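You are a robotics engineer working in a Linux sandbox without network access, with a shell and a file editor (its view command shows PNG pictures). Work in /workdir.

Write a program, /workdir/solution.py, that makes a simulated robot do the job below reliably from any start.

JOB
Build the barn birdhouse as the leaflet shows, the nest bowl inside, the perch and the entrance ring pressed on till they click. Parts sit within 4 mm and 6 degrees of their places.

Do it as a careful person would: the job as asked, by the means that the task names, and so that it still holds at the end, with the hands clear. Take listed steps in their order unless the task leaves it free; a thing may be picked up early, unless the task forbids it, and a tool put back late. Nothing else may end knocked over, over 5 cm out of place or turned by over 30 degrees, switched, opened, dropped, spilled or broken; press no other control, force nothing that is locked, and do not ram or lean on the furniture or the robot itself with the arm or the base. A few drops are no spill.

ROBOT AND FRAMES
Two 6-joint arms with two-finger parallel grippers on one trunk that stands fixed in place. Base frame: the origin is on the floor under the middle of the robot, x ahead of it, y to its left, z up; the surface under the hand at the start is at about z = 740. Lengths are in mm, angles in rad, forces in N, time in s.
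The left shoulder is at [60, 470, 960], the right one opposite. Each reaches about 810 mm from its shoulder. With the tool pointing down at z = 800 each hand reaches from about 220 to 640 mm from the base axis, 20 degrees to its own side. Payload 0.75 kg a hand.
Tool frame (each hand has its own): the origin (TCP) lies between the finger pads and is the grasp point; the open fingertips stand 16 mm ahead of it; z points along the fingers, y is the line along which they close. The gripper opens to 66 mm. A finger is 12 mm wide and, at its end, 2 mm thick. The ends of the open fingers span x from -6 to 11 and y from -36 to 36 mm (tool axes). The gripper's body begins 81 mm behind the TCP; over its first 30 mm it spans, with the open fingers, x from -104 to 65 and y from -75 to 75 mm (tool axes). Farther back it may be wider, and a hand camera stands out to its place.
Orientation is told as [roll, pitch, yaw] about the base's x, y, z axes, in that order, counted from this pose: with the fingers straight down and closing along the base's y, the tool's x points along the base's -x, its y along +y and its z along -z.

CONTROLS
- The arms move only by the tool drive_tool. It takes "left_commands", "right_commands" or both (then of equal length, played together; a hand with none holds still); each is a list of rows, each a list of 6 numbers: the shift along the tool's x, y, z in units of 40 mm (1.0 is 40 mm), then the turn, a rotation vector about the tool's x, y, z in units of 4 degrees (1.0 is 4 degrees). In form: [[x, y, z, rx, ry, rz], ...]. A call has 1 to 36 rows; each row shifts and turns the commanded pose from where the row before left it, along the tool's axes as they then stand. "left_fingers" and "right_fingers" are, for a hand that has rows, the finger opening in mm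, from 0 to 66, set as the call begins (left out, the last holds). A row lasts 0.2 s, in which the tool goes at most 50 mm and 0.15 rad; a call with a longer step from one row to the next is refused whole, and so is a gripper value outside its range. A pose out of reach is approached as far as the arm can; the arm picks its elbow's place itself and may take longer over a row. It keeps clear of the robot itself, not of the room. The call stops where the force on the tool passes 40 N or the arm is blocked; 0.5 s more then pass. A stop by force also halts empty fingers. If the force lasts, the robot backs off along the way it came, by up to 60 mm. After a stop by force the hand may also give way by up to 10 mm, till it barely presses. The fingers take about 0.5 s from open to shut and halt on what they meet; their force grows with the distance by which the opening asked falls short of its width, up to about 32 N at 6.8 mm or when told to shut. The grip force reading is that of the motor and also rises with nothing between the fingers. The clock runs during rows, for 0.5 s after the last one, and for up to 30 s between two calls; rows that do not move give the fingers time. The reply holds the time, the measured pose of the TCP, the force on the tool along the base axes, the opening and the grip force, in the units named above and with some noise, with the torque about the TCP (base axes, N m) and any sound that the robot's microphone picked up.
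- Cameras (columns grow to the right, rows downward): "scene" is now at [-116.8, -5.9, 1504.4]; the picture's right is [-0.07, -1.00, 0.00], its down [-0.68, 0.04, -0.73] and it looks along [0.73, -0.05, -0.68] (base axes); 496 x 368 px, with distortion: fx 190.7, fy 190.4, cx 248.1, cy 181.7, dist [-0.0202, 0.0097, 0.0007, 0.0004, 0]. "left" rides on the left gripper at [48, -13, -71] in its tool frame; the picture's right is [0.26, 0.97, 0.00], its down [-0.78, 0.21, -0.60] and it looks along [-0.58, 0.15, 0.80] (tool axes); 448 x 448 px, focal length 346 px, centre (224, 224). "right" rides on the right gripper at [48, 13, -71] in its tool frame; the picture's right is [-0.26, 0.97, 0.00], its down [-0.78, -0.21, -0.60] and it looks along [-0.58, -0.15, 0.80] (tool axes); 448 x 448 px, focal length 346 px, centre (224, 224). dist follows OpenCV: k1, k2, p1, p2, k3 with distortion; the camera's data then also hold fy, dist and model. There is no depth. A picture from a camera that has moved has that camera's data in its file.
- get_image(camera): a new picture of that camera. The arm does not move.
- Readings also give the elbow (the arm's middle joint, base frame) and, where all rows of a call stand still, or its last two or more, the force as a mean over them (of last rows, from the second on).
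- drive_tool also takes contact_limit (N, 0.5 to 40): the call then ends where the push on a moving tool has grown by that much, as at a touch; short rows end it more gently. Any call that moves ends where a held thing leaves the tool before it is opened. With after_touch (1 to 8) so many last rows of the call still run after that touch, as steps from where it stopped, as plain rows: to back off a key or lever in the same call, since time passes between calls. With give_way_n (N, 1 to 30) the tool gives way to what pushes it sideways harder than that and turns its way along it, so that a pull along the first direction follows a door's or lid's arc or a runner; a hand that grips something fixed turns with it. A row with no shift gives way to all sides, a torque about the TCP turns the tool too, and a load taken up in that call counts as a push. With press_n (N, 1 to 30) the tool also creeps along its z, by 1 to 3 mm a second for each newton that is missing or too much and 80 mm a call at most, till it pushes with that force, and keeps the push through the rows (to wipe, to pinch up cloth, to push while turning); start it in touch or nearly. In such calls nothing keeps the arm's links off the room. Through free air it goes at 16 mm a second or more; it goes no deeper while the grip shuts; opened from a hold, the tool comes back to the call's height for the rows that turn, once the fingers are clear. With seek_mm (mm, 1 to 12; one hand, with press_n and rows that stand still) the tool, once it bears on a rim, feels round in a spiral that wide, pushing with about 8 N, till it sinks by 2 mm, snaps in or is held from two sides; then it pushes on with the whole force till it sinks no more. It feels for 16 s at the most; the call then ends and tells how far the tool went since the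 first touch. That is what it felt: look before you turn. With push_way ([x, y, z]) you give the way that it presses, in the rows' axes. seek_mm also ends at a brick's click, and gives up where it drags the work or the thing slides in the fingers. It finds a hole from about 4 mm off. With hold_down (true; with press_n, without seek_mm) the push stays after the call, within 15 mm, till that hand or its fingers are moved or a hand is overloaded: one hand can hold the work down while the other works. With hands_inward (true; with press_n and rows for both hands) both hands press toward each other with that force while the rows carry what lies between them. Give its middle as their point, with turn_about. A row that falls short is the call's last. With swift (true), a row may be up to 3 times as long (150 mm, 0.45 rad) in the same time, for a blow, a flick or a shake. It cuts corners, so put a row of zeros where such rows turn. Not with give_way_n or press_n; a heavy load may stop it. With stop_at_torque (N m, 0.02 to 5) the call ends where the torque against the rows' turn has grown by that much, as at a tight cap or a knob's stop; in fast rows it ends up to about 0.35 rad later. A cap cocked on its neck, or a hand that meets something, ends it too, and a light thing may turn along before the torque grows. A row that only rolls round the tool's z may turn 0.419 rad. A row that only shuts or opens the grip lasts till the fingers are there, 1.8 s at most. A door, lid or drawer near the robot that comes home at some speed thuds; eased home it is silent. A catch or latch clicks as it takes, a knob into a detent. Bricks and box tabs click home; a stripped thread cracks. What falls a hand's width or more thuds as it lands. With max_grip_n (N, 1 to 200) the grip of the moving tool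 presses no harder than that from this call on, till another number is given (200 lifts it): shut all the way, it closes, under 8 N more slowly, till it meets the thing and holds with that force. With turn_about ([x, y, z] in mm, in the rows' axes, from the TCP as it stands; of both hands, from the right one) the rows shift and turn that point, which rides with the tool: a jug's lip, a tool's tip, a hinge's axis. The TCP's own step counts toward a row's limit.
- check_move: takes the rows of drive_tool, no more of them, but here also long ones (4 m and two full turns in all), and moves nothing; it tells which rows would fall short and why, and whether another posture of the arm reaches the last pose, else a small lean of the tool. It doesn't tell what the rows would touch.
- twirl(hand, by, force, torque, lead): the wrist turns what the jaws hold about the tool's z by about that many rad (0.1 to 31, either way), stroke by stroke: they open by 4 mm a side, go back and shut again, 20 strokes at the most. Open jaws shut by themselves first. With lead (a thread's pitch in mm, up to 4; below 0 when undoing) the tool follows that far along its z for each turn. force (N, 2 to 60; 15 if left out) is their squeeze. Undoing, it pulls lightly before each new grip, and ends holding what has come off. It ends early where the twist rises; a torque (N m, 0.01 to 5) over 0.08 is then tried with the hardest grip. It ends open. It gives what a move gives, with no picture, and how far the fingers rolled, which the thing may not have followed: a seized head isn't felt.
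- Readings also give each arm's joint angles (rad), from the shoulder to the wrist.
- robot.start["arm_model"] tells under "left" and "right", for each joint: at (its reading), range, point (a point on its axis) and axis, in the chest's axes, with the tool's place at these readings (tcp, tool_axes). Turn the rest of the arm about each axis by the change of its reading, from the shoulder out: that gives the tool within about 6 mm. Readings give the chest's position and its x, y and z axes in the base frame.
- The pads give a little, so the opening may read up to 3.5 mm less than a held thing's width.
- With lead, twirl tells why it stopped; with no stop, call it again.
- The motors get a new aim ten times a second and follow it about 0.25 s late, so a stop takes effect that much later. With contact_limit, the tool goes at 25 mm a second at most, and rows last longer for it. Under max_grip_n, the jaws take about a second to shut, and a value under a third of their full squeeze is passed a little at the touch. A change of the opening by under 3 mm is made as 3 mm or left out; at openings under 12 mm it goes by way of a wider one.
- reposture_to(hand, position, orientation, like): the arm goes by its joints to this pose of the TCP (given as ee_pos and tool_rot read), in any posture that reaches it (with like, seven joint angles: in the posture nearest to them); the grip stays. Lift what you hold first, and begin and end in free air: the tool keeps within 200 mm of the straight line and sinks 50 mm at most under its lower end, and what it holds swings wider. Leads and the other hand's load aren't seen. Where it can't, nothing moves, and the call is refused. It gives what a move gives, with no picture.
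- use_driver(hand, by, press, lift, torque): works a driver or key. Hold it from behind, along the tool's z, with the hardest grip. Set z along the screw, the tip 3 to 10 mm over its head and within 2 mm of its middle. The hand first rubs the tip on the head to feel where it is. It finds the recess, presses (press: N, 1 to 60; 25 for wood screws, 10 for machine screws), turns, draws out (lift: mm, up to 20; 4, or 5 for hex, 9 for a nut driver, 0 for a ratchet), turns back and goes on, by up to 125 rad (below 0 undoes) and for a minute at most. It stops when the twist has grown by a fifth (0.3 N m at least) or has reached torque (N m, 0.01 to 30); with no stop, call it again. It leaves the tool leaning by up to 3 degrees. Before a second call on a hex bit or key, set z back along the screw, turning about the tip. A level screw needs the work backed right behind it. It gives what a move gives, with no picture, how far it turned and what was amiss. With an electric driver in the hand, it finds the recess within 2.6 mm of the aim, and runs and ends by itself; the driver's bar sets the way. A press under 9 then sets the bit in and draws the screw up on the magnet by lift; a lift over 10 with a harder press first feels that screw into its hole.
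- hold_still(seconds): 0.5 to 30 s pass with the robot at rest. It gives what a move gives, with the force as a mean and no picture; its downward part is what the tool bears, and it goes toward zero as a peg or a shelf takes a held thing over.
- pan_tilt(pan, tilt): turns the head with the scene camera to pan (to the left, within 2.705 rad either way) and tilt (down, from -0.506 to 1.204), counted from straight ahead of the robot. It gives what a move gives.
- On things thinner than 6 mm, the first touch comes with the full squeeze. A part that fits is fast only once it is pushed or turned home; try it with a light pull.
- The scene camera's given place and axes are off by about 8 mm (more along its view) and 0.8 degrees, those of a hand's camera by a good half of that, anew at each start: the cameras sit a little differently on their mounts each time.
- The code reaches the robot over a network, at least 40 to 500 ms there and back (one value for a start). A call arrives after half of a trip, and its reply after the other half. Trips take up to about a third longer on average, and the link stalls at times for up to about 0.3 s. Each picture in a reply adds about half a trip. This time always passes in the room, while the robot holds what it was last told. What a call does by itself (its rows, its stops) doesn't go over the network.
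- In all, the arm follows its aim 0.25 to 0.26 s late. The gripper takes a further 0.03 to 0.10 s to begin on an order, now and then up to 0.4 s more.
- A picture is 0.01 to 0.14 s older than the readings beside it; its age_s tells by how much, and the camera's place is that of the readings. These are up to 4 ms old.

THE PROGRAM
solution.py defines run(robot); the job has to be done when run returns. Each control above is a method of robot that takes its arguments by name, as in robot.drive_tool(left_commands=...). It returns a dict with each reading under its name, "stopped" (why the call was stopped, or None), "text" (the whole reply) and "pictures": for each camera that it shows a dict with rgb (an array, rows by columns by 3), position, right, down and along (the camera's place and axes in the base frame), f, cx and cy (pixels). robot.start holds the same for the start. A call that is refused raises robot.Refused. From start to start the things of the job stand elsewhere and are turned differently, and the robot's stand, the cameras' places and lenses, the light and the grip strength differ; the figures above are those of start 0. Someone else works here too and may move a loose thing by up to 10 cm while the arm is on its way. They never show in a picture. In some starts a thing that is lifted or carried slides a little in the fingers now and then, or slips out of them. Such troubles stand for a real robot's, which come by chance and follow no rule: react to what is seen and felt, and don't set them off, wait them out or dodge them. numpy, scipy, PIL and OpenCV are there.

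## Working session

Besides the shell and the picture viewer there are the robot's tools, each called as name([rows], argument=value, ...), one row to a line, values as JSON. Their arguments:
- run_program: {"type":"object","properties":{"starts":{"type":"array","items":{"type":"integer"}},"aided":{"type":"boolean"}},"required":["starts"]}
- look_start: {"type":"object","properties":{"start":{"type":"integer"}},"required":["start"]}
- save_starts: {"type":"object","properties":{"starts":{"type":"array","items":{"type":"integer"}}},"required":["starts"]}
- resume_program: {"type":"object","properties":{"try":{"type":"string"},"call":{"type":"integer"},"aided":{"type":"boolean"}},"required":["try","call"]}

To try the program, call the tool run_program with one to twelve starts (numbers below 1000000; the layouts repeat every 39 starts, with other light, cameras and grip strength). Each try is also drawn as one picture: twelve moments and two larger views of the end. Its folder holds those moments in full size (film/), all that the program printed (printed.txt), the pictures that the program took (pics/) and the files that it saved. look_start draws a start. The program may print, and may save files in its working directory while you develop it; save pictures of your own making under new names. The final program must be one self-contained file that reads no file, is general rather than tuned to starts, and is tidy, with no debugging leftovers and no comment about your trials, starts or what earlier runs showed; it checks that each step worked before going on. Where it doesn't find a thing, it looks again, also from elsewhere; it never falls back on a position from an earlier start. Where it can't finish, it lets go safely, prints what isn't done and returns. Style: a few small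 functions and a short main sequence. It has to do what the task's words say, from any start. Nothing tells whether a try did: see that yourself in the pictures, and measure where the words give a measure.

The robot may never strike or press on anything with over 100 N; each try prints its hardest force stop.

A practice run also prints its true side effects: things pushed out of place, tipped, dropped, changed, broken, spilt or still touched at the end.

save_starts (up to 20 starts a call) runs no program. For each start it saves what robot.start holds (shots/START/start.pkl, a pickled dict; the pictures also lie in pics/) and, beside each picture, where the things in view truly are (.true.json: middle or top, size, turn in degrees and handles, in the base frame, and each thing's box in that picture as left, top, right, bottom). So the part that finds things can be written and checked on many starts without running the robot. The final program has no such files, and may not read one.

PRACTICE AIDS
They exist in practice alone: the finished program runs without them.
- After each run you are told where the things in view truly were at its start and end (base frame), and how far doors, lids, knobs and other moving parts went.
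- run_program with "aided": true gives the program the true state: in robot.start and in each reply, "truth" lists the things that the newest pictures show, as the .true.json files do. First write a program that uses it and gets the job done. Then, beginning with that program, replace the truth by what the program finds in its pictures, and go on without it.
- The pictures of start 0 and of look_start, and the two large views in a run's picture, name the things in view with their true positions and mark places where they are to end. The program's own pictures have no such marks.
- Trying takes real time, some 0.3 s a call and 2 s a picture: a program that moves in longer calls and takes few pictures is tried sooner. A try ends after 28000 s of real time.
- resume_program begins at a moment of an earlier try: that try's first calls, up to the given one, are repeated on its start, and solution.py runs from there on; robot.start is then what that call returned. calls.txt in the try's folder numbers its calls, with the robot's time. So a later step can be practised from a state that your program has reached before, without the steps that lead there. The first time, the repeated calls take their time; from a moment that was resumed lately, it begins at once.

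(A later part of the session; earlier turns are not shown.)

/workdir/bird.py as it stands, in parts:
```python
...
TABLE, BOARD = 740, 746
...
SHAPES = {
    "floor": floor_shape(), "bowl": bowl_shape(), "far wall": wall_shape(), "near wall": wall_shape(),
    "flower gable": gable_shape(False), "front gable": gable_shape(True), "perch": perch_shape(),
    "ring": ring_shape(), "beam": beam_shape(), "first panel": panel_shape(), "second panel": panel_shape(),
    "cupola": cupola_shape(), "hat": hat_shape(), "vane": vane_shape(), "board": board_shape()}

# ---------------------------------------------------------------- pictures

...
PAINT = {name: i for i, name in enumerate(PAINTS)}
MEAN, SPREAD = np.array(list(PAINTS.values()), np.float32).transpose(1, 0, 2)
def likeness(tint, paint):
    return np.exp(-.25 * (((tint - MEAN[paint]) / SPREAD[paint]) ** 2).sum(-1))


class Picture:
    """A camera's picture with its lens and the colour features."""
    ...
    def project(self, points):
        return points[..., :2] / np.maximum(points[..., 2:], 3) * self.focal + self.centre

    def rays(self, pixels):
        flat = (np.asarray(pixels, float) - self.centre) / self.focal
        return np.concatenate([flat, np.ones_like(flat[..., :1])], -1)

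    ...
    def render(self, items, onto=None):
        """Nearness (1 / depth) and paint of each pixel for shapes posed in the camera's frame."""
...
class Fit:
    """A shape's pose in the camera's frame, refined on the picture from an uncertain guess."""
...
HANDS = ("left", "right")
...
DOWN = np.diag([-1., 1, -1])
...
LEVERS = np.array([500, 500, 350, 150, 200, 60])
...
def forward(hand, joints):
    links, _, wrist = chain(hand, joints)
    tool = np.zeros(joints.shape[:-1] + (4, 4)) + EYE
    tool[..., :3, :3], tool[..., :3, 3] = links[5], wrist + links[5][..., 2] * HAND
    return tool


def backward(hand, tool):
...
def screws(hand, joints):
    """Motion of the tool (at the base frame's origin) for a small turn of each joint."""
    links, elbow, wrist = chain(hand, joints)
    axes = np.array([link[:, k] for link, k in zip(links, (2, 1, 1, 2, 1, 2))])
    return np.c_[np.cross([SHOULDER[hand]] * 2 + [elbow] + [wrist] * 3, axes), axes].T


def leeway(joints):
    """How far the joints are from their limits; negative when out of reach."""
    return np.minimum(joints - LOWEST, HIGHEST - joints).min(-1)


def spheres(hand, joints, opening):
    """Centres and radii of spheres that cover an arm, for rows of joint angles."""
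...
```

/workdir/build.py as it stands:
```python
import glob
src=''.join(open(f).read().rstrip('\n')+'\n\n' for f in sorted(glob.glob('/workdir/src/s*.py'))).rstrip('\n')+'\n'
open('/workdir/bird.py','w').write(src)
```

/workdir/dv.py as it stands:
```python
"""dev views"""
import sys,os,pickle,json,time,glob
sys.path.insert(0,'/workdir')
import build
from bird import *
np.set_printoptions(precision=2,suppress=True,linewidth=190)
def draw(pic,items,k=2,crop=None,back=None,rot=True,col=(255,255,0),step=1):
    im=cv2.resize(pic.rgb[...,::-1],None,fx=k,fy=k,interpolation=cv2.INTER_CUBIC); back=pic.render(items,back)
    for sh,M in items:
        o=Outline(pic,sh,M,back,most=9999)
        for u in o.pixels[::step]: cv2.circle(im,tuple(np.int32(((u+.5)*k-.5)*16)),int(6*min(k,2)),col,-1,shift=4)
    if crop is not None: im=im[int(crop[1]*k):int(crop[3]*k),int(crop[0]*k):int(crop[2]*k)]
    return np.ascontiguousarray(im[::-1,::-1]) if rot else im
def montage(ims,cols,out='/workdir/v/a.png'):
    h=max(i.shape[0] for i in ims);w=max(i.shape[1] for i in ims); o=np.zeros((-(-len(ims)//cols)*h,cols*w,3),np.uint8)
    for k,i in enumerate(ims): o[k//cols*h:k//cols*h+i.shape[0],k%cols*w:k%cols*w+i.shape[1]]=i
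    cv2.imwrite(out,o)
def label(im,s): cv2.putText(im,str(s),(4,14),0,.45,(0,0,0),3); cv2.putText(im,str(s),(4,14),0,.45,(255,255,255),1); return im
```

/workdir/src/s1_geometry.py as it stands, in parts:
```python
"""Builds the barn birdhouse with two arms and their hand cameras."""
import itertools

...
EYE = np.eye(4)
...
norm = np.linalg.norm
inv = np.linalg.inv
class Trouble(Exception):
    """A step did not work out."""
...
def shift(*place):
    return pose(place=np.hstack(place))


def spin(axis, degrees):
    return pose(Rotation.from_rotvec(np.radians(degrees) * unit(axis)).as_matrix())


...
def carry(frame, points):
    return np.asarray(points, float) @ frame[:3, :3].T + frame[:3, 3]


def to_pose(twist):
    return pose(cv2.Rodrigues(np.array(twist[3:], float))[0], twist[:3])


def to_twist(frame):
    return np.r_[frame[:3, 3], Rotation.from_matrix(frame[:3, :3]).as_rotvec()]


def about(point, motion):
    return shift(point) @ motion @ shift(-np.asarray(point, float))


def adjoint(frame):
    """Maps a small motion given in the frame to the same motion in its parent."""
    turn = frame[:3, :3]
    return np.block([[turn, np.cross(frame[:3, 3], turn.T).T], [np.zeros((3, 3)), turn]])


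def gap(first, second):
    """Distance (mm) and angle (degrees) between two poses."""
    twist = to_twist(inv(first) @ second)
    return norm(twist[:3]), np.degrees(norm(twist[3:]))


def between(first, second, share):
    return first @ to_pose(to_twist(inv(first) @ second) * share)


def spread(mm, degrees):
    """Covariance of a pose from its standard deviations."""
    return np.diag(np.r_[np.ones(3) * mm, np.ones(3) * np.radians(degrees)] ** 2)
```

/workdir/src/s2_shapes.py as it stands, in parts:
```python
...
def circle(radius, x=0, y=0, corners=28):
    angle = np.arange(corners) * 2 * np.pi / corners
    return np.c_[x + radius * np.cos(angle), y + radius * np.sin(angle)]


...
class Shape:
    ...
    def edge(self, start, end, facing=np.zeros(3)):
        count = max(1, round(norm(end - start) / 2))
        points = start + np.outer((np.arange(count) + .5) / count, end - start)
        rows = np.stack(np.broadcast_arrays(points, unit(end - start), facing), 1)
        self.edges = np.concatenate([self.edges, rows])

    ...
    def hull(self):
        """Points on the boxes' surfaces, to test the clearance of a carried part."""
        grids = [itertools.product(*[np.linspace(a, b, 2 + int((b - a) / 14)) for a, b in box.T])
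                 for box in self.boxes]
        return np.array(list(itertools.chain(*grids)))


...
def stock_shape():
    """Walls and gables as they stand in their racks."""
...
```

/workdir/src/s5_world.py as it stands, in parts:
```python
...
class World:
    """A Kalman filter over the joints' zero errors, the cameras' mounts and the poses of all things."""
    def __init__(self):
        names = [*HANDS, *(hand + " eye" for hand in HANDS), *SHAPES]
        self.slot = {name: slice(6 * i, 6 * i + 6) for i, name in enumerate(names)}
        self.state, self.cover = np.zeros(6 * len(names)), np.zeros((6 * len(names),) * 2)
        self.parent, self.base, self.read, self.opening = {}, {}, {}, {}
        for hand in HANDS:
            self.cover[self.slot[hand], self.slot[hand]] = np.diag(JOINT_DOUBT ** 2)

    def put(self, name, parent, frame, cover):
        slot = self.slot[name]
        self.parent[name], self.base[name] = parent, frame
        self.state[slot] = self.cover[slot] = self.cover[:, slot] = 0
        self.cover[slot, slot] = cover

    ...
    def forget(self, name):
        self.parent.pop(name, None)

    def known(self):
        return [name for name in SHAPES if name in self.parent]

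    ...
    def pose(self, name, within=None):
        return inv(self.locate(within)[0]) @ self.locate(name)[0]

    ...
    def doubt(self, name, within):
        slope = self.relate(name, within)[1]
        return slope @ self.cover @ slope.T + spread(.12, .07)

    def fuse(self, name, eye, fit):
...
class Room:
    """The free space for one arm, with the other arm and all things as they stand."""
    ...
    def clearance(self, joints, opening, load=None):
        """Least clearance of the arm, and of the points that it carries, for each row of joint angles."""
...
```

```bash
cd /workdir; cat > src/s6_arm.py <<'E'

# ---------------------------------------------------------------- moving an arm

PARK = {"left": np.array([-.25, -.45, 1.95, 0, 1.45, 0]), "right": np.array([.25, -.45, 1.95, 0, 1.45, 0])}
STIFFNESS = np.array([50, 85, 220, 12, 37, 10]) * 1000.
OPEN = 66


def read_pose(reply, hand):
    turn = Rotation.from_euler("xyz", reply[hand + "_tool_rot"]).as_matrix()
    return pose(turn @ DOWN, reply[hand + "_ee_pos"])


def rows_between(first, second, mm):
    """Joint rows from the first posture (left out) to the second, about mm apart."""
    count = 1 + int(np.abs((second - first) * LEVERS.clip(300)).max() / mm)
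    return np.linspace(first, second, count + 1)[1:]


def route(room, start, goal, opening, load=None, margin=22):
    """Postures joined by straight joint moves that keep clear of everything."""
    ends = np.minimum(room.clearance([start, goal], opening, load) - 2, margin)

    def passable(first, second):
        rows = rows_between(first, second, 22)
        need = [end + .1 * norm((rows - joints) * LEVERS, axis=1) for end, joints in zip(ends, (start, goal))]
        need = np.minimum(np.minimum(*need), margin)
        return all((room.clearance(rows[k::3], opening, load) >= need[k::3]).all() for k in range(min(3, len(rows)))[::-1])

    def raised(joints):
        tool = forward(room.hand, joints)
        ways = [Z * 60, Z * 140, Z * 50 - tool[:3, 2] * 50, Z * 110 - tool[:3, 2] * 90, -tool[:3, 2] * 70]
        return [*backward(room.hand, [shift(way) @ tool for way in ways]), joints - [0, .15, 0, 0, 0, 0],
                joints - [0, .4, -.15, 0, 0, 0]]

    rng = np.random.default_rng(0)
    vias = raised(start) + raised(goal) + [PARK[room.hand]]
    vias += [start + (goal - start) * rng.uniform(0, 1, 6) + rng.normal([0, -.3, .1, 0, 0, 0], .25) for _ in range(30)]
    vias = [via for via in vias if leeway(via) > 0 and room.clearance(via, opening, load)[0] > 8]
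    nodes, tested = np.array([start, goal] + vias), {}
    length = norm((nodes[:, None] - nodes) * LEVERS, axis=2) + 40
    queue, done = [(length[0, 1], 0, [0])], set()
    while queue:
        _, cost, way = heapq.heappop(queue)
        if way[-1] in done or len(way) > 1 and not passable(nodes[way[-2]], nodes[way[-1]]):
            continue
        if way[-1] == 1:
            return nodes[way]
        done.add(way[-1])
        for node in set(range(len(nodes))) - done:
            total = cost + length[way[-1], node]
            heapq.heappush(queue, (total + length[node, 1], total, way + [node]))
    if margin > 8:
        return route(room, start, goal, opening, load, margin - 8)
    raise Trouble(f"the {room.hand} arm finds no free way")


class Arm:
    """Drives one arm in true joint angles, making up for the friction in its soft joints."""

    def __init__(self, robot, world, hand):
        self.robot, self.world, self.hand = robot, world, hand
        self.lags = np.array([[-3, -21, -9, -3, -4, -4], [3, 15, 5, 3, 4, 4]]) / 1000
        self.lag, self.sense = np.zeros(6), np.zeros(6, int)
        self.command, self.load = read_pose(robot.start, hand), None
        self.note(robot.start)
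        self.aim = self.joints()

    def joints(self):
        return self.world.joints(self.hand)

    def tool(self):
        return forward(self.hand, self.joints())

    def note(self, reply):
        for hand in HANDS:
            self.world.read[hand] = backward(hand, read_pose(reply, hand))
            self.world.opening[hand] = reply[hand + "_gripper_width"]
        self.reply = reply

    def send(self, commands, fingers=None):
        """Plays rows of commanded joint angles."""
        zero = self.joints() - self.world.read[self.hand]
        poses = [self.command]
        for target in forward(self.hand, np.atleast_2d(commands) - zero):
            mm, degrees = gap(poses[-1], target)
            count = 1 + int(max(mm / 48, degrees / 8.2))
            poses += [between(poses[-1], target, (k + 1) / count) for k in range(count)]
        rows = [to_twist(inv(a) @ b) * np.repeat([1 / 40, 45 / np.pi], 3) for a, b in zip(poses, poses[1:])]
        grip = {} if fingers is None else {self.hand + "_fingers": float(fingers)}
        self.heard = ""
        for first in range(0, len(rows), 36):
            chunk = np.array(rows[first:first + 36]).tolist()
            self.note(self.robot.drive_tool(**{self.hand + "_commands": chunk}, **grip))
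            self.heard += str(self.reply.get("heard", ""))
            self.command = poses[first + len(chunk)]
            if self.reply["stopped"]:
                self.command, self.aim = read_pose(self.reply, self.hand), self.joints()
                self.lag, self.sense = np.zeros(6), np.zeros(6, int)
                raise Trouble(f"the {self.hand} arm was stopped")
            if "out of reach" in self.reply["text"]:
                self.command, self.aim = forward(self.hand, self.world.read[self.hand] + self.lag), self.joints()
                raise Trouble(f"the {self.hand} arm fell short")

    def lead(self, joints):
        """The command that takes the joints on to these angles, across their dead bands."""
        change = joints - self.aim
        turned = (np.abs(change) * LEVERS > .12) & (np.sign(change) != self.sense)
        self.sense[turned] = np.sign(change)[turned]
        self.lag[turned] = np.where(self.sense > 0, self.lags[1], self.lags[0])[turned]
        self.aim = joints
        return joints + self.lag

    def follow(self, rows, fingers=None, free=True):
        self.aim = before = self.joints()
        commands = [self.lead(joints) for joints in rows]
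        self.send(commands + commands[-1:] * (len(rows) > 2), fingers)
        if free:
            seen = commands[-1] - self.joints()
            sure = (self.joints() - before) * self.sense > .004
            for side, moved in enumerate((self.sense < 0, self.sense > 0)):
                self.lags[side] += np.clip(seen - self.lags[side], -.008, .008) * (sure & moved) * .4

    def settle(self, tool, point=(0, 0, 0), within=.8):
        """Corrects the pose till the point (in the tool's frame) is where it should be."""
        for _ in range(6):
            miss = to_twist(shift(-np.array(point)) @ inv(self.tool()) @ tool @ shift(point))
            if norm(miss[:3]) < within and norm(miss[3:]) < .014 * within:
                return
            miss[3:] *= np.clip(norm(miss[3:]) / .016, .3, 1)
            joints = backward(self.hand, self.tool() @ about(point, to_pose(miss)))
            self.lag, self.aim = self.aim + self.lag - self.joints(), self.joints()
            self.send(self.lead(joints))

    def line(self, tool, mm):
        distance, degrees = gap(self.tool(), tool)
        count = 1 + int(max(distance, degrees * 3) / mm)
        rows = backward(self.hand, [between(self.tool(), tool, (k + 1) / count) for k in range(count)])
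        if leeway(rows).min() < -.07 or np.abs(np.diff(np.r_[[self.joints()], rows], axis=0)).max() > .6:
            raise Trouble(f"the {self.hand} arm can't go straight there")
        return rows

    def glide(self, tool, mm=10, fingers=None, free=True):
        self.follow(self.line(tool, mm), fingers, free)

    def carried(self):
        return carry(self.world.pose(self.load, self.hand), HULLS[self.load]) if self.load else None

    def travel(self, goal, fingers=None):
        opening = max(self.world.opening[self.hand], fingers or 0)
        way = route(Room(self.world, self.hand, [self.load]), self.joints(), goal, opening, self.carried())
        rows = np.vstack([rows_between(a, b, 28 if self.load else 38) for a, b in zip(way, way[1:])])
        ease = [rows[-2] * (1 - share) + rows[-1] * share for share in (.65, .9, 1)] if len(rows) > 1 else rows
        self.follow(np.vstack([rows[:-1], ease]), fingers)

    def park(self):
        if norm((self.joints() - PARK[self.hand]) * LEVERS) > 40:
            self.travel(PARK[self.hand])

    def grip(self, opening):
        self.send([backward(self.hand, self.command) + self.joints() - self.world.read[self.hand]] * 4, opening)
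        return self.world.opening[self.hand]

    def strain(self, force, point, torque=np.zeros(3)):
        """The extra command with which a point (base frame) pushes with this force."""
        return screws(self.hand, self.joints()).T @ np.r_[force, np.cross(point, force) + torque] / STIFFNESS

    def relax(self):
        self.aim, self.lag, self.sense = self.joints(), self.lags.mean(0), np.zeros(6, int)
        self.send(self.aim + self.lag)


HULLS = {name: shape.hull() for name, shape in SHAPES.items() if name != "board"}
E
sed -i 's/^import itertools/import heapq\nimport itertools/' src/s1_geometry.py
sed -i 's/nodes, tested = np.array(\[start, goal\] + vias), {}/nodes = np.array([start, goal] + vias)/' src/s6_arm.py
cat > src/s7_eyes.py <<'E'

# ---------------------------------------------------------------- looking and finding

def rests(lift, step, span, lying=EYE):
    return [shift(0, 0, lift) @ spin(Z, yaw) @ lying for yaw in range(0, span, step)]


# For things that lie about: their paint, the area it shows (mm2) and the ways they may rest.
LOOSE = {
    "board": ("red", (5000, 90000), [EYE]),
    "floor": ("green", (2500, 45000), rests(26, 15, 360)),
    "bowl": ("brown", (500, 5000), rests(0, 1, 1)),
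    "ring": ("white", (300, 2600), rests(6, 1, 1)),
    "perch": ("yellow", (130, 900), rests(6.5, 15, 360, spin(Y, 90))),
    "beam": ("white", (700, 7500), rests(4, 10, 180) + rests(7, 10, 360, spin(Y, 90))),
    "cupola": ("white", (300, 2600), rests(0, 15, 90)),
    "hat": ("teal", (400, 3000), rests(0, 15, 180)),
}
STOCK = stock_shape()
PLAIN = [PAINT[paint] for paint in "board table white red green teal yellow brown navy black".split()]
GOOD = .33


class Eyes:
    """Takes pictures and keeps the world up to date with them."""

    def __init__(self, robot, world):
        self.robot, self.world = robot, world
        self.cast = {camera: np.zeros(3) for camera in (*HANDS, "scene")}
        self.mount = {}
        for hand in HANDS:
            self.mount[hand] = inv(read_pose(robot.start, hand)) @ Picture(robot.start["pictures"][hand], 0).told
            world.put(hand + " eye", hand, self.mount[hand], spread(4.5, .45))

    def take(self, camera):
        world = self.world
        self.picture = Picture(self.robot.get_image(camera=camera)["pictures"][camera], self.cast[camera])
        self.eye = camera + " eye"
        if camera in HANDS:
            world.read[camera] = backward(camera, self.picture.told @ inv(self.mount[camera]))
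        else:
            world.put(self.eye, None, self.picture.told, spread(7, .8))
        bare = self.backdrop(None)[1] == PAINT["board"]
        if bare.sum() > 8000:
            self.cast[camera] += (np.median(self.picture.tint[bare], 0) - MEAN[PAINT["board"]]) * [.15, .4, .4]

    def backdrop(self, without):
        """Rendering of everything known but one thing."""
        world, view = self.world, inv(self.world.pose(self.eye))
        names = [name for name in world.known() + list(HANDS) if name != without]
        near, paints = self.picture.render([(world.shape(name), view @ world.pose(name)) for name in names])
        for hand in HANDS:
            centres, radii = spheres(hand, world.joints(hand)[None], 0)
            for centre, radius in zip(carry(view, centres[0]), radii * .9):
                if radius and centre[2] > radius * 1.5:
                    place = tuple(self.picture.project(centre).astype(int).tolist())
                    cv2.circle(near, place, int(radius * self.picture.focal / centre[2]), 1 / centre[2], -1)
        return near, paints

    def fit(self, name, backdrop, shape=None):
        return Fit(self.picture, shape or self.world.shape(name), self.world.pose(name, self.eye),
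                   self.world.doubt(name, self.eye), backdrop)

    def measure(self, name):
        """Refines a thing's pose on the last picture. False where the picture doesn't bear it out."""
        if name not in self.world.parent and name not in HANDS:
            return False
        fit = self.last = self.fit(name, self.backdrop(name))
        good = fit.count >= 20 and fit.quality > GOOD and fit.surprise < 7
        if good:
            self.world.fuse(name, self.eye, fit)
        return good

    def look(self, camera, *names):
        self.take(camera)
        return [name for name in names if self.measure(name)]

    def ground(self, pixel, z):
        camera = self.world.pose(self.eye)
        ray = camera[:3, :3] @ self.picture.rays(pixel)
        return camera[:3, 3] + ray * (z - camera[2, 3]) / min(ray[2], -.05)

    def blobs(self, name, backdrop):
        """Patches of a thing's paint that nothing known accounts for."""
        paint, (least, most), _ = LOOSE[name]
        odds = [np.log(likeness(self.picture.tint, k) + 1e-20) * 2 - np.log(SPREAD[k]).sum() for k in PLAIN]
        taken = cv2.dilate(np.uint8(backdrop[1] > PAINT["table"]), np.ones((5, 5))) > 0
        mask = np.uint8((np.argmax(odds, 0) == PLAIN.index(PAINT[paint])) & ~taken)
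        mask = cv2.morphologyEx(mask, cv2.MORPH_OPEN, np.ones((2, 2)))
        joined = cv2.dilate(mask, np.ones((13, 13) if name in ("board", "floor") else (3, 3)))
        count, labels = cv2.connectedComponents(joined)
        found = []
        for blob in [(labels == k) & (mask > 0) for k in range(1, count) if (labels == k).sum() > 25]:
            place = self.ground(np.argwhere(blob).mean(0)[::-1], BOARD + 15)
            area = blob.sum() * (carry(inv(self.world.pose(self.eye)), place)[2] / self.picture.focal) ** 2
            if least < area < most and 190 < place[0] < 800 and -720 < place[1] < 560:
                found.append((area, place, blob))
        return sorted(found, key=lambda item: -item[0])[:5]

    def overlay(self, name, shape, frame, blob, backdrop):
        """Slides a resting shape under a blob. Gives how well the two agree, and the pose."""
        view, middle, agree = inv(self.world.pose(self.eye)), np.argwhere(blob).mean(0)[::-1], 0
        for _ in range(2):
            near, paints = self.picture.render([(shape, view @ frame)], backdrop)
            shown = (paints == PAINT[LOOSE[name][0]]) & (near > backdrop[0])
            if not shown.any():
                return 0, frame
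            centre = np.argwhere(shown).mean(0)[::-1]
            frame = shift(self.ground(middle, BOARD + 15) - self.ground(centre, BOARD + 15)) @ frame
            shown = np.roll(shown, np.rint(middle - centre).astype(int), (1, 0))
            agree = (shown & blob).sum() / (shown | blob).sum()
        return agree, frame

    def rest(self, name, frame, mm, degrees):
        """Notes a thing as lying on the board, on the table, or tilted over the board's edge."""
        sink, tilt = .4, .3
        if "board" in self.world.parent and name not in ("board", "floor"):
            beyond = (np.abs(carry(inv(self.world.pose("board")) @ frame, HULLS[name])[:, :2]) - [170, 400]).max(1)
            drop = 6 if beyond.min() > 4 else 2 if beyond.max() > -4 else 0
            frame = shift(0, 0, BOARD - drop - carry(frame, HULLS[name])[:, 2].min()) @ frame
            sink, tilt = (2.5, 8) if drop == 2 else (.7, .7)
        turn = adjoint(pose(frame[:3, :3].T))
        self.world.put(name, None, frame, turn @ spread(np.array([mm, mm, sink]), np.array([tilt, tilt, degrees])) @ turn.T)

    def spot(self, name):
        """Searches the whole of the last picture for a loose thing."""
        world, shape = self.world, STOCK if name == "board" else SHAPES[name]
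        world.forget(name)
        backdrop, trials = self.backdrop(name), []
        for _, place, blob in self.blobs(name, backdrop):
            starts = [shift(place[:2] - (name == "board") * np.array([80, 250]), BOARD) @ rest for rest in LOOSE[name][2]]
            laid = sorted([self.overlay(name, shape, start, blob, backdrop) for start in starts], key=lambda item: -item[0])
            for agree, frame in laid[:5]:
                if agree > max(.3, laid[0][0] * .6):
                    self.rest(name, frame, 15 if name in ("board", "floor") else 6, 2 if name == "board" else 8)
                    fit = self.fit(name, backdrop, shape)
                    trials.append((fit.quality * min(1, fit.count / 40) + agree * .15, fit, frame))
                    world.forget(name)
        score, fit, frame = max(trials, key=lambda trial: trial[0], default=(0, None, None))
        if score > .45:
            self.rest(name, frame, 25, 12)
            world.fuse(name, self.eye, fit)
        return score > .45
E
sed -i 's/names = \[\*HANDS, \*(hand + " eye" for hand in HANDS), \*SHAPES\]/names = [*HANDS, "left eye", "right eye", "scene eye", *SHAPES]/' src/s5_world.py
cat > t1.py <<'E'
from dv import *
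class Rb:
    def __init__(s,n): s.start=pickle.load(open(f'shots/{n}/start.pkl','rb')); s.n=n
    def get_image(s,camera): return s.start
ims=[]
for n in range(39):
    r=Rb(n); w=World(); A=Arm(r,w,'left'); E=Eyes(r,w); t0=time.time()
    E.take('scene'); a=E.spot('board'); b=E.spot('floor')
    tr={t['name']:t for t in json.load(open(f'shots/{n}/pics/000_scene.true.json'))['things']}
    def err(name,t,off,dy):
        P=w.pose(name); return np.r_[carry(P,off)[:2]-t['centre'][:2],(np.degrees(np.arctan2(P[1,0],P[0,0]))-t['yaw']+dy+180)%360-180].round(0)
    print(n,a and err('board',tr['birdhouse project board'],[0,0,0],-90),b and err('floor',tr['birdhouse floor'],[0,-10,0],0),round(time.time()-t0,1),end=' | ')
    if n<6: ims.append(draw(E.picture,[(STOCK if k=='board' else SHAPES[k],w.pose(k,E.eye)) for k in w.known()],2,crop=(100,130,400,290),rot=False,step=3))
montage(ims,2)
E
python3 t1.py
```

```text
0 [ 7. -9. -1.] [  7. -14.  -0.] 1.1 | 1 [12. -6. -2.] [ 11. -11.   0.] 1.1 | 2 [-17. -12.  -1.] [-17. -11.  -1.] 1.1 | 3 [ 9.  1. -1.] [ 9.  3. -1.] 1.1 | 4 False [-12. -12.  -1.] 1.0 | 5 [ 5. 14. -1.] [ 4. 10. -0.] 0.7 | 6 [14.  5. -1.] [10. -1. -1.] 0.8 | 7 [-13.   8.  -0.] [-14.   3.   0.] 0.7 | 8 [ 6. -1. -1.] [10. -3. -1.] 1.1 | 9 [20. -1. -1.] [21. -5. -1.] 0.7 | 10 [ 9. -9.  0.] [  5. -14.  -0.] 0.7 | 11 False [-2. -1. -0.] 0.7 | 12 [  5. -14.   0.] [  5. -11.  -0.] 0.7 | 13 [ 6.  7. -1.] [8. 0. 0.] 0.7 | 14 [ 6. -9. -1.] False 0.9 | 15 [ 9. -8.  1.] [  6. -10.   0.] 1.0 | 16 [ 1.  6. -1.] [ 1.  7. -1.] 1.0 | 17 [17.  6. -1.] [16.  2.  0.] 0.8 | 18 [18. 11. -0.] [15.  5.  1.] 1.1 | 19 [ 2. 17.  0.] [ 2. 17. -0.] 1.1 | 20 [12.  6. -1.] [17.  3.  1.] 1.1 | 21 False [ 3. -1.  0.] 0.8 | 22 [15. -9.  1.] [ 11. -13.  -0.] 0.8 | 23 [-1.  4.  1.] [-3.  3. -0.] 0.9 |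 24 [13.  1. -0.] [10. -4. -0.] 0.9 | 25 [ 4. -5. -0.] [ 6. -7. -0.] 0.7 | 26 [ 4.  3. -0.] [3. 1. 0.] 0.7 | 27 [22.  3. -1.] False 0.6 | 28 [11. -2. -0.] [  9. -11.  -0.] 1.0 | 29 False [-6. 12.  0.] 1.1 | 30 [ 5.  5. -1.] [ 7. -3.  0.] 1.2 | 31 [ 4. 15. -0.] [4. 8. 0.] 0.9 | 32 [14. 12. -0.] [12.  8. -0.] 0.7 | 33 [ 2. -3.  0.] [-0. -3. -0.] 0.7 | 34 [ 13. -10.  -1.] [ 10. -15.  -1.] 0.8 | 35 [ 19. -16.  -1.] [ 16. -17.  -1.] 0.7 | 36 [ 2. -1. -0.] [ 4. -4. -0.] 0.7 | 37 [-11.   7.   0.] [-10.   6.   0.] 0.7 | 38 [-10.   7.   0.] [-10.   7.   1.] 0.8 | 
```

View /workdir/v/a.png

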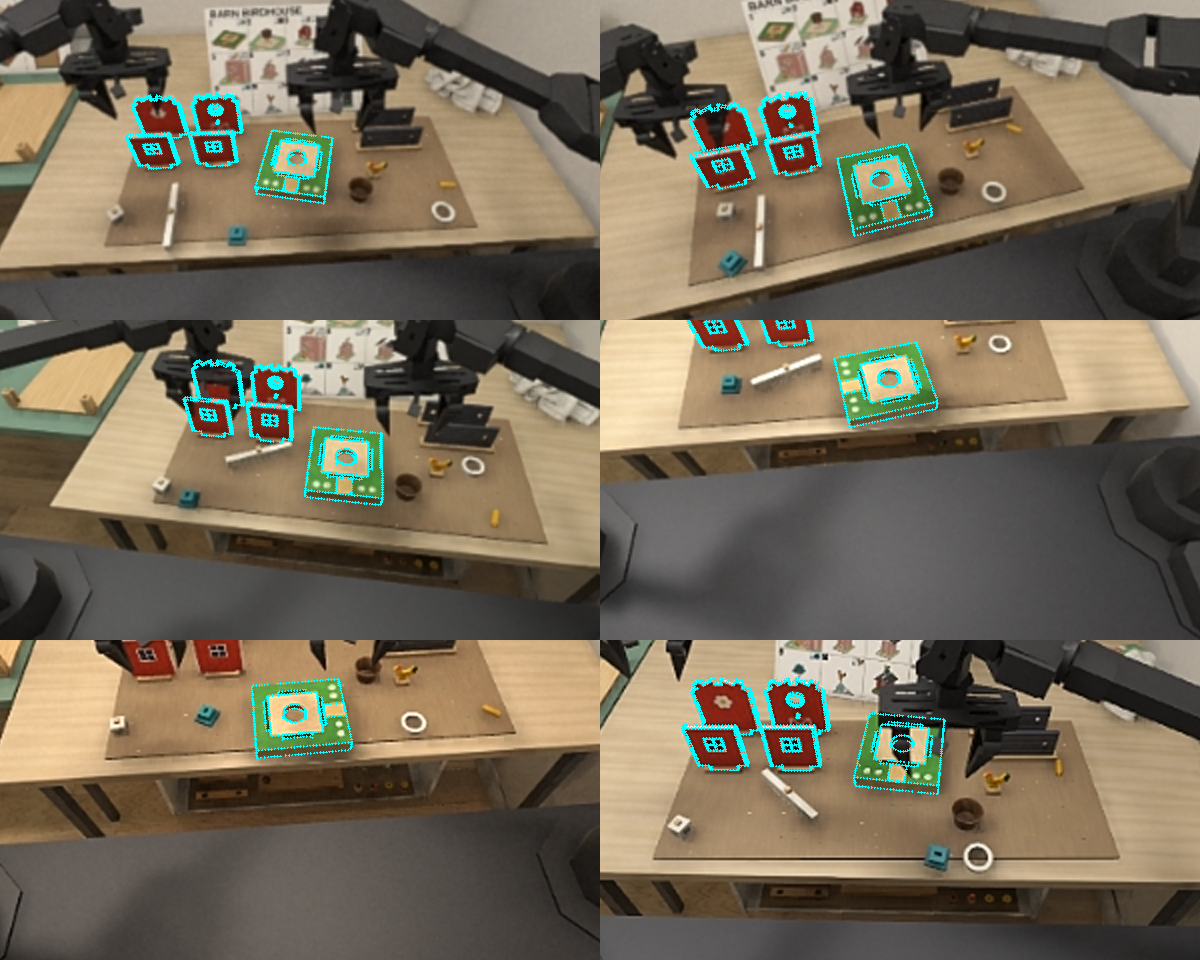

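```bash
cd /workdir && ls && wc -l src/*.py && cat src/s1_geometry.py src/s2_shapes.py
```

```text
__pycache__
bird.py
build.py
dev.py
dv.py
kin.py
ld.py
pics
runs
shapes0.py
shots
solution.py
src
start0
t1.py
tab.py
up.py
v
vis0.py
   74 src/s1_geometry.py
  226 src/s2_shapes.py
  199 src/s3_vision.py
   70 src/s4_kinematics.py
  122 src/s5_world.py
  173 src/s6_arm.py
  143 src/s7_eyes.py
 1007 total
"""Builds the barn birdhouse with two arms and their hand cameras."""
import heapq
import itertools

import cv2
import numpy as np
from scipy.spatial.transform import Rotation

# ---------------------------------------------------------------- geometry

EYE = np.eye(4)
X, Y, Z = np.eye(3)
norm = np.linalg.norm
inv = np.linalg.inv


class Trouble(Exception):
    """A step did not work out."""


def pose(turn=np.eye(3), place=(0, 0, 0)):
    out = np.eye(4)
    out[:3, :3], out[:3, 3] = turn, place
    return out


def shift(*place):
    return pose(place=np.hstack(place))


def spin(axis, degrees):
    return pose(Rotation.from_rotvec(np.radians(degrees) * unit(axis)).as_matrix())


def unit(vector):
    return np.asarray(vector, float) / (norm(vector, axis=-1, keepdims=True) + 1e-12)


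def carry(frame, points):
    return np.asarray(points, float) @ frame[:3, :3].T + frame[:3, 3]


def to_pose(twist):
    return pose(cv2.Rodrigues(np.array(twist[3:], float))[0], twist[:3])


def to_twist(frame):
    return np.r_[frame[:3, 3], Rotation.from_matrix(frame[:3, :3]).as_rotvec()]


def about(point, motion):
    return shift(point) @ motion @ shift(-np.asarray(point, float))


def adjoint(frame):
    """Maps a small motion given in the frame to the same motion in its parent."""
    turn = frame[:3, :3]
    return np.block([[turn, np.cross(frame[:3, 3], turn.T).T], [np.zeros((3, 3)), turn]])


def gap(first, second):
    """Distance (mm) and angle (degrees) between two poses."""
    twist = to_twist(inv(first) @ second)
    return norm(twist[:3]), np.degrees(norm(twist[3:]))


def between(first, second, share):
    return first @ to_pose(to_twist(inv(first) @ second) * share)


def spread(mm, degrees):
    """Covariance of a pose from its standard deviations."""
    return np.diag(np.r_[np.ones(3) * mm, np.ones(3) * np.radians(degrees)] ** 2)


# ---------------------------------------------------------------- the kit's shapes

UPRIGHT = spin(X, 90)
SLOPE = 30
EAVE = np.array([58, 105.4])
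UPHILL = np.array([-np.cos(np.radians(SLOPE)), np.sin(np.radians(SLOPE))])
OUTWARD = np.array([UPHILL[1], -UPHILL[0]])
NOTCH, HOLE, PEG, TAB = 123.5, 88.3, 46.3, 12.6


def rect(width, height, x=0, y=0):
    return np.array([[-1, -1], [1, -1], [1, 1], [-1, 1]]) * [width / 2, height / 2] + [x, y]


def circle(radius, x=0, y=0, corners=28):
    angle = np.arange(corners) * 2 * np.pi / corners
    return np.c_[x + radius * np.cos(angle), y + radius * np.sin(angle)]


def mirrored(half):
    return np.vstack([half, (np.array(half) * [-1, 1])[::-1]])


def level(outline, z):
    return np.c_[outline, np.full(len(outline), float(z))]


class Shape:
    """Painted faces and sampled edges for the cameras, boxes for clearance."""

    def __init__(self, *boxes):
        self.faces, self.edges = [], np.zeros((0, 3, 3))
        self.boxes = np.array(boxes, float).reshape(-1, 2, 3)

    def edge(self, start, end, facing=np.zeros(3)):
        count = max(1, round(norm(end - start) / 2))
        points = start + np.outer((np.arange(count) + .5) / count, end - start)
        rows = np.stack(np.broadcast_arrays(points, unit(end - start), facing), 1)
        self.edges = np.concatenate([self.edges, rows])

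    def face(self, outline, z, paint, frame=EYE, holes=(), lines=True):
        loops = [carry(frame, level(loop, z)) for loop in [outline, *holes]]
        self.faces.append((loops, paint))
        for loop in loops if lines else ():
            for start, end in zip(loop, np.roll(loop, -1, 0)):
                self.edge(start, end)
        return self

    def skirt(self, low, high, paint, frame=EYE):
        low, high = carry(frame, low), carry(frame, high)
        for i in range(len(low)):
            self.faces.append(([np.array([low[i - 1], low[i], high[i], high[i - 1]])], paint))
            before, after = unit(low[i - 1] - low[i - 2]), unit(low[i] - low[i - 1])
            rounded = before @ after > .9
            facing = unit(np.cross(before + after, high[i - 1] - low[i - 1]))
            self.edge(low[i - 1], high[i - 1], facing * rounded)
        return self

    def prism(self, outline, z0, z1, paint, side=None, frame=EYE, holes=(), ends=((), ())):
        self.face(outline, z0, paint, frame, [*holes, *ends[0]])
        self.face(outline, z1, paint, frame, [*holes, *ends[1]])
        for loop in [outline, *holes]:
            self.skirt(level(loop, z0), level(loop, z1), side or paint, frame)
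        return self

    def pit(self, outline, z0, z1, paint):
        return self.skirt(level(outline, z0), level(outline, z1), paint).face(outline, z1, paint)

    def decal(self, outline, paint, layer=1, holes=()):
        for side in (-1, 1):
            self.face(outline, side * (4 + .03 * layer), paint, UPRIGHT, holes)
        return self

    def hull(self):
        """Points on the boxes' surfaces, to test the clearance of a carried part."""
        grids = [itertools.product(*[np.linspace(a, b, 2 + int((b - a) / 14)) for a, b in box.T])
                 for box in self.boxes]
        return np.array(list(itertools.chain(*grids)))


def floor_shape():
    slots = [rect(72.7, 8.7, 0, s * 54) for s in (-1, 1)] + [rect(8.7, 56.7, s * 54) for s in (-1, 1)]
    shape = Shape([(-80, -100, -26), (80, 80, 0)])
    lawn, seat = rect(160, 180, 0, -10), circle(22.6)
    shape.face(lawn, 0, "green", holes=slots + [seat]).pit(lawn, 0, -26, "wood")
    for slot in slots:
        shape.pit(slot, 0, -13, "shade")
    shape.pit(seat, 0, -13.5, "wood").face(rect(100, 100), .03, "wood", holes=[seat])
    return shape.face(rect(32, 41.6, 0, -79.2), .03, "wood")


def wall_shape():
    outline = mirrored([(27, -TAB), (28, 1 - TAB), (28, 0), (49.5, 0), (49.5, 103.5)])
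    shape = Shape([(-49.5, -4, 0), (49.5, 4, 103.5)], [(-28, -4, -TAB), (28, 4, 0)])
    shape.prism(outline, -4, 4, "red", "white", UPRIGHT).decal(rect(35, 35, 0, 60.4), "white")
    for a in (-1, 1):
        shape.decal(rect(4.2, 103.5, a * 47.4, 51.75), "white")
        for b in (-1, 1):
            shape.decal(rect(14, 14, a * 8, 60.4 + b * 8), "navy", 2)
    return shape


def gable_shape(front):
    roof = [(0, 0), (17, 0), (17, 10), (18, 11), (31.7, 11), (32.7, 10), (32.7, 0), (58.3, 0)]
    half = [(35, -TAB), (36, 1 - TAB), (36, 0), (58, 0)]
    half += [EAVE + s * UPHILL + h * OUTWARD for s, h in roof] + [(7.5, NOTCH)]
    boxes = [[(-58, -4, 0), (58, 4, 108)], [(-36, -4, -TAB), (36, 4, 0)], [(-48, -4, 108), (48, 4, NOTCH)],
             [(7.5, -4, NOTCH), (40, 4, 133)], [(-40, -4, NOTCH), (-7.5, 4, 133)]]
    if front:
        boxes += [[(-16, -10, HOLE - 16), (16, -4, HOLE + 16)], [(-3, -13, PEG - 3), (3, -4, PEG + 3)]]
    holes = [circle(14, 0, HOLE)] if front else []
    shape = Shape(*boxes).prism(mirrored(half), -4, 4, "red", "white", UPRIGHT, holes)
    for side in (-1, 1):
        shape.decal(rect(4.6, 104, side * 55.7, 52), "white")
    if front:
        shape.prism(circle(17.1, 0, HOLE), 4.03, 10, "wood", frame=UPRIGHT, holes=holes)
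        shape.prism(circle(3, 0, PEG, 16), 4.03, 12.8, "wood", frame=UPRIGHT)
    return shape


def panel_shape():
    holes = [rect(9.7, 16.3, side * 54.2, 4.2) for side in (-1, 1)]
    return Shape([(-76, -4, -37), (76, 4, 37)]).prism(rect(152, 74), -4, 4, "navy", None, UPRIGHT, holes)


def beam_shape():
    shape = Shape([(-7, -76, 0), (7, 76, 25)], [(-7, -49, -4), (7, 49, 0)], [(-5, -5, 25), (5, 5, 35)])
    shape.prism(rect(14, 152), 0, 25, "white").pit(rect(14, 98), 0, -4, "white")
    return shape.prism(rect(10, 10), 25.03, 35, "wood")


def cupola_shape():
    socket = rect(10.8, 10.8)
    shape = Shape([(-14, -14, 0), (14, 14, 28)], [(-5, -5, 28), (5, 5, 35)])
    shape.prism(rect(28, 28), 0, 28, "white", ends=([socket], [])).pit(socket, 0, 11, "shade")
    return shape.prism(rect(10, 10), 28.03, 35, "wood")


def hat_shape():
    socket, slot = rect(10.6, 10.6), rect(12.8, 6.6)
    shape = Shape([(-19, -19, 0), (19, 19, 7.5)], [(-13, -13, 7.5), (13, 13, 23.5)])
    shape.prism(rect(38, 38), 0, 7.5, "teal", ends=([socket], [])).pit(socket, 0, 7.5, "deep")
    shape.prism(rect(26, 26), 7.53, 23.5, "teal", ends=([], [slot]))
    return shape.pit(slot, 23.5, 10.5, "deep")


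def vane_shape():
    outline = [(4.2, -12.7), (6, -10.9), (6, 0), (9, 0), (9, 3.7), (7, 6.7), (16.5, 14.8), (17.8, 29),
               (23.6, 31.7), (16.7, 40.3), (11.5, 40.5), (7, 33), (4.2, 23.5), (-6, 24), (-13, 33),
               (-17.5, 38.7), (-25.4, 32.5), (-23.7, 18.3), (-14.8, 13.4), (-7, 6.7), (-9, 3.7), (-9, 0),
               (-6, 0), (-6, -10.9), (-4.2, -12.7)]
    shape = Shape([(-25, -3, 13), (23, 3, 40)], [(-9, -3, 0), (9, 3, 13)], [(-6, -3, -12.7), (6, 3, 0)])
    return shape.prism(np.array(outline), -3, 3, "yellow", frame=UPRIGHT)


def ring_shape():
    shape = Shape([(-24, -10, -6), (24, 10, 6)], [(-10, -24, -6), (10, 24, 6)], [(-18, -18, -6), (18, 18, 6)])
    return shape.prism(circle(24), -6, 6, "white", holes=[circle(17.3)])


def perch_shape():
    rim, socket, cap = circle(6.5, corners=20), circle(3.3, corners=16), circle(5, corners=20)
    shape = Shape([(-6, -6, -18), (6, 6, 18)]).face(rim, -18, "yellow", holes=[socket])
    shape.skirt(level(rim, -18), level(rim, 16.5), "yellow").pit(socket, -18, -8, "ochre")
    return shape.skirt(level(rim, 16.5), level(cap, 18), "yellow").face(cap, 18, "yellow")


def bowl_shape():
    foot, rim, mouth = circle(22), circle(26.5), circle(24)
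    shape = Shape([(-26, -12, 13), (26, 12, 34)], [(-12, -26, 13), (12, 26, 34)], [(-20, -20, 0), (20, 20, 34)])
    shape.pit(foot, 13, 0, "brown").skirt(level(foot, 13), level(rim, 34), "brown")
    return shape.face(rim, 34, "brown", holes=[mouth])


def finger_section(opening, side, z):
    """The four corners of a finger's cross-section at z in the tool's frame."""
    share = (16 - z) / 51
    back, front, inner, outer = np.array([-1.2, 8.8, 0, 1.8]) + share * np.array([-18.2, 10.1, 4.9, 22.6])
    corners = np.array([(back, inner), (front, inner), (front, outer), (back, outer)])
    return level((corners + [0, opening / 2]) * [1, side], z)


def fingers_shape(opening):
    shape = Shape()
    for side in (-1, 1):
        tip, middle, root = [finger_section(opening, side, z) for z in (16, -30, -62)]
        shape.skirt(tip, middle, "black").face(tip[:, :2], 16, "black")
        shape.faces += Shape().skirt(middle, root, "black").faces
    return shape


def board_shape():
    """The project board with its racks, and the leaflet behind it."""
    shape = Shape([(-170, -400, -6), (170, 400, 0)]).face(rect(340, 800), 0, "board")
    for name, size in RACKS.items():
        x, y = RACKED[name][:2, 3]
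        shape.prism(rect(*size, x, y), .03, 12, "wood")
        shape.boxes = np.r_[shape.boxes, [level(rect(*size, x, y), 0)[[0, 2]] + [[0, 0, 0], [0, 0, 12]]]]
    steps = [[(200 + 28 * k, -330, 67 * k - 6), (400, 300, 67 * k + 61)] for k in range(4)]
    shape.boxes = np.r_[shape.boxes, steps]
    return shape


def stock_shape():
    """Walls and gables as they stand in their racks."""
    shape = Shape()
    for name in ("near wall", "far wall", "flower gable", "front gable"):
        part, frame = SHAPES[name], RACKED[name]
        shape.faces += [([carry(frame, loop) for loop in loops], paint) for loops, paint in part.faces]
        shape.edges = np.r_[shape.edges, part.edges @ frame[:3, :3].T + np.outer([1, 0, 0], frame[:3, 3])]
    return shape


TABLE, BOARD = 740, 746
RACKED = {name: shift(x, y, z) @ spin(Z, yaw) for name, x, y, z, yaw in [
    ("far wall", 30, 322, TAB, -90), ("near wall", 30, 178, TAB, -90),
    ("flower gable", 130, 325, TAB, -90), ("front gable", 130, 180, TAB, -90),
    ("first panel", 60, -255, 37, -90), ("second panel", 130, -255, 37, -90), ("vane", -25, -202, 12.7, 90)]}
RACKS = {"far wall": (20, 68), "near wall": (20, 68), "flower gable": (20, 84), "front gable": (20, 84),
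         "first panel": (20, 164), "second panel": (20, 164), "vane": (18, 24)}
SHAPES = {
    "floor": floor_shape(), "bowl": bowl_shape(), "far wall": wall_shape(), "near wall": wall_shape(),
    "flower gable": gable_shape(False), "front gable": gable_shape(True), "perch": perch_shape(),
    "ring": ring_shape(), "beam": beam_shape(), "first panel": panel_shape(), "second panel": panel_shape(),
    "cupola": cupola_shape(), "hat": hat_shape(), "vane": vane_shape(), "board": board_shape()}
```

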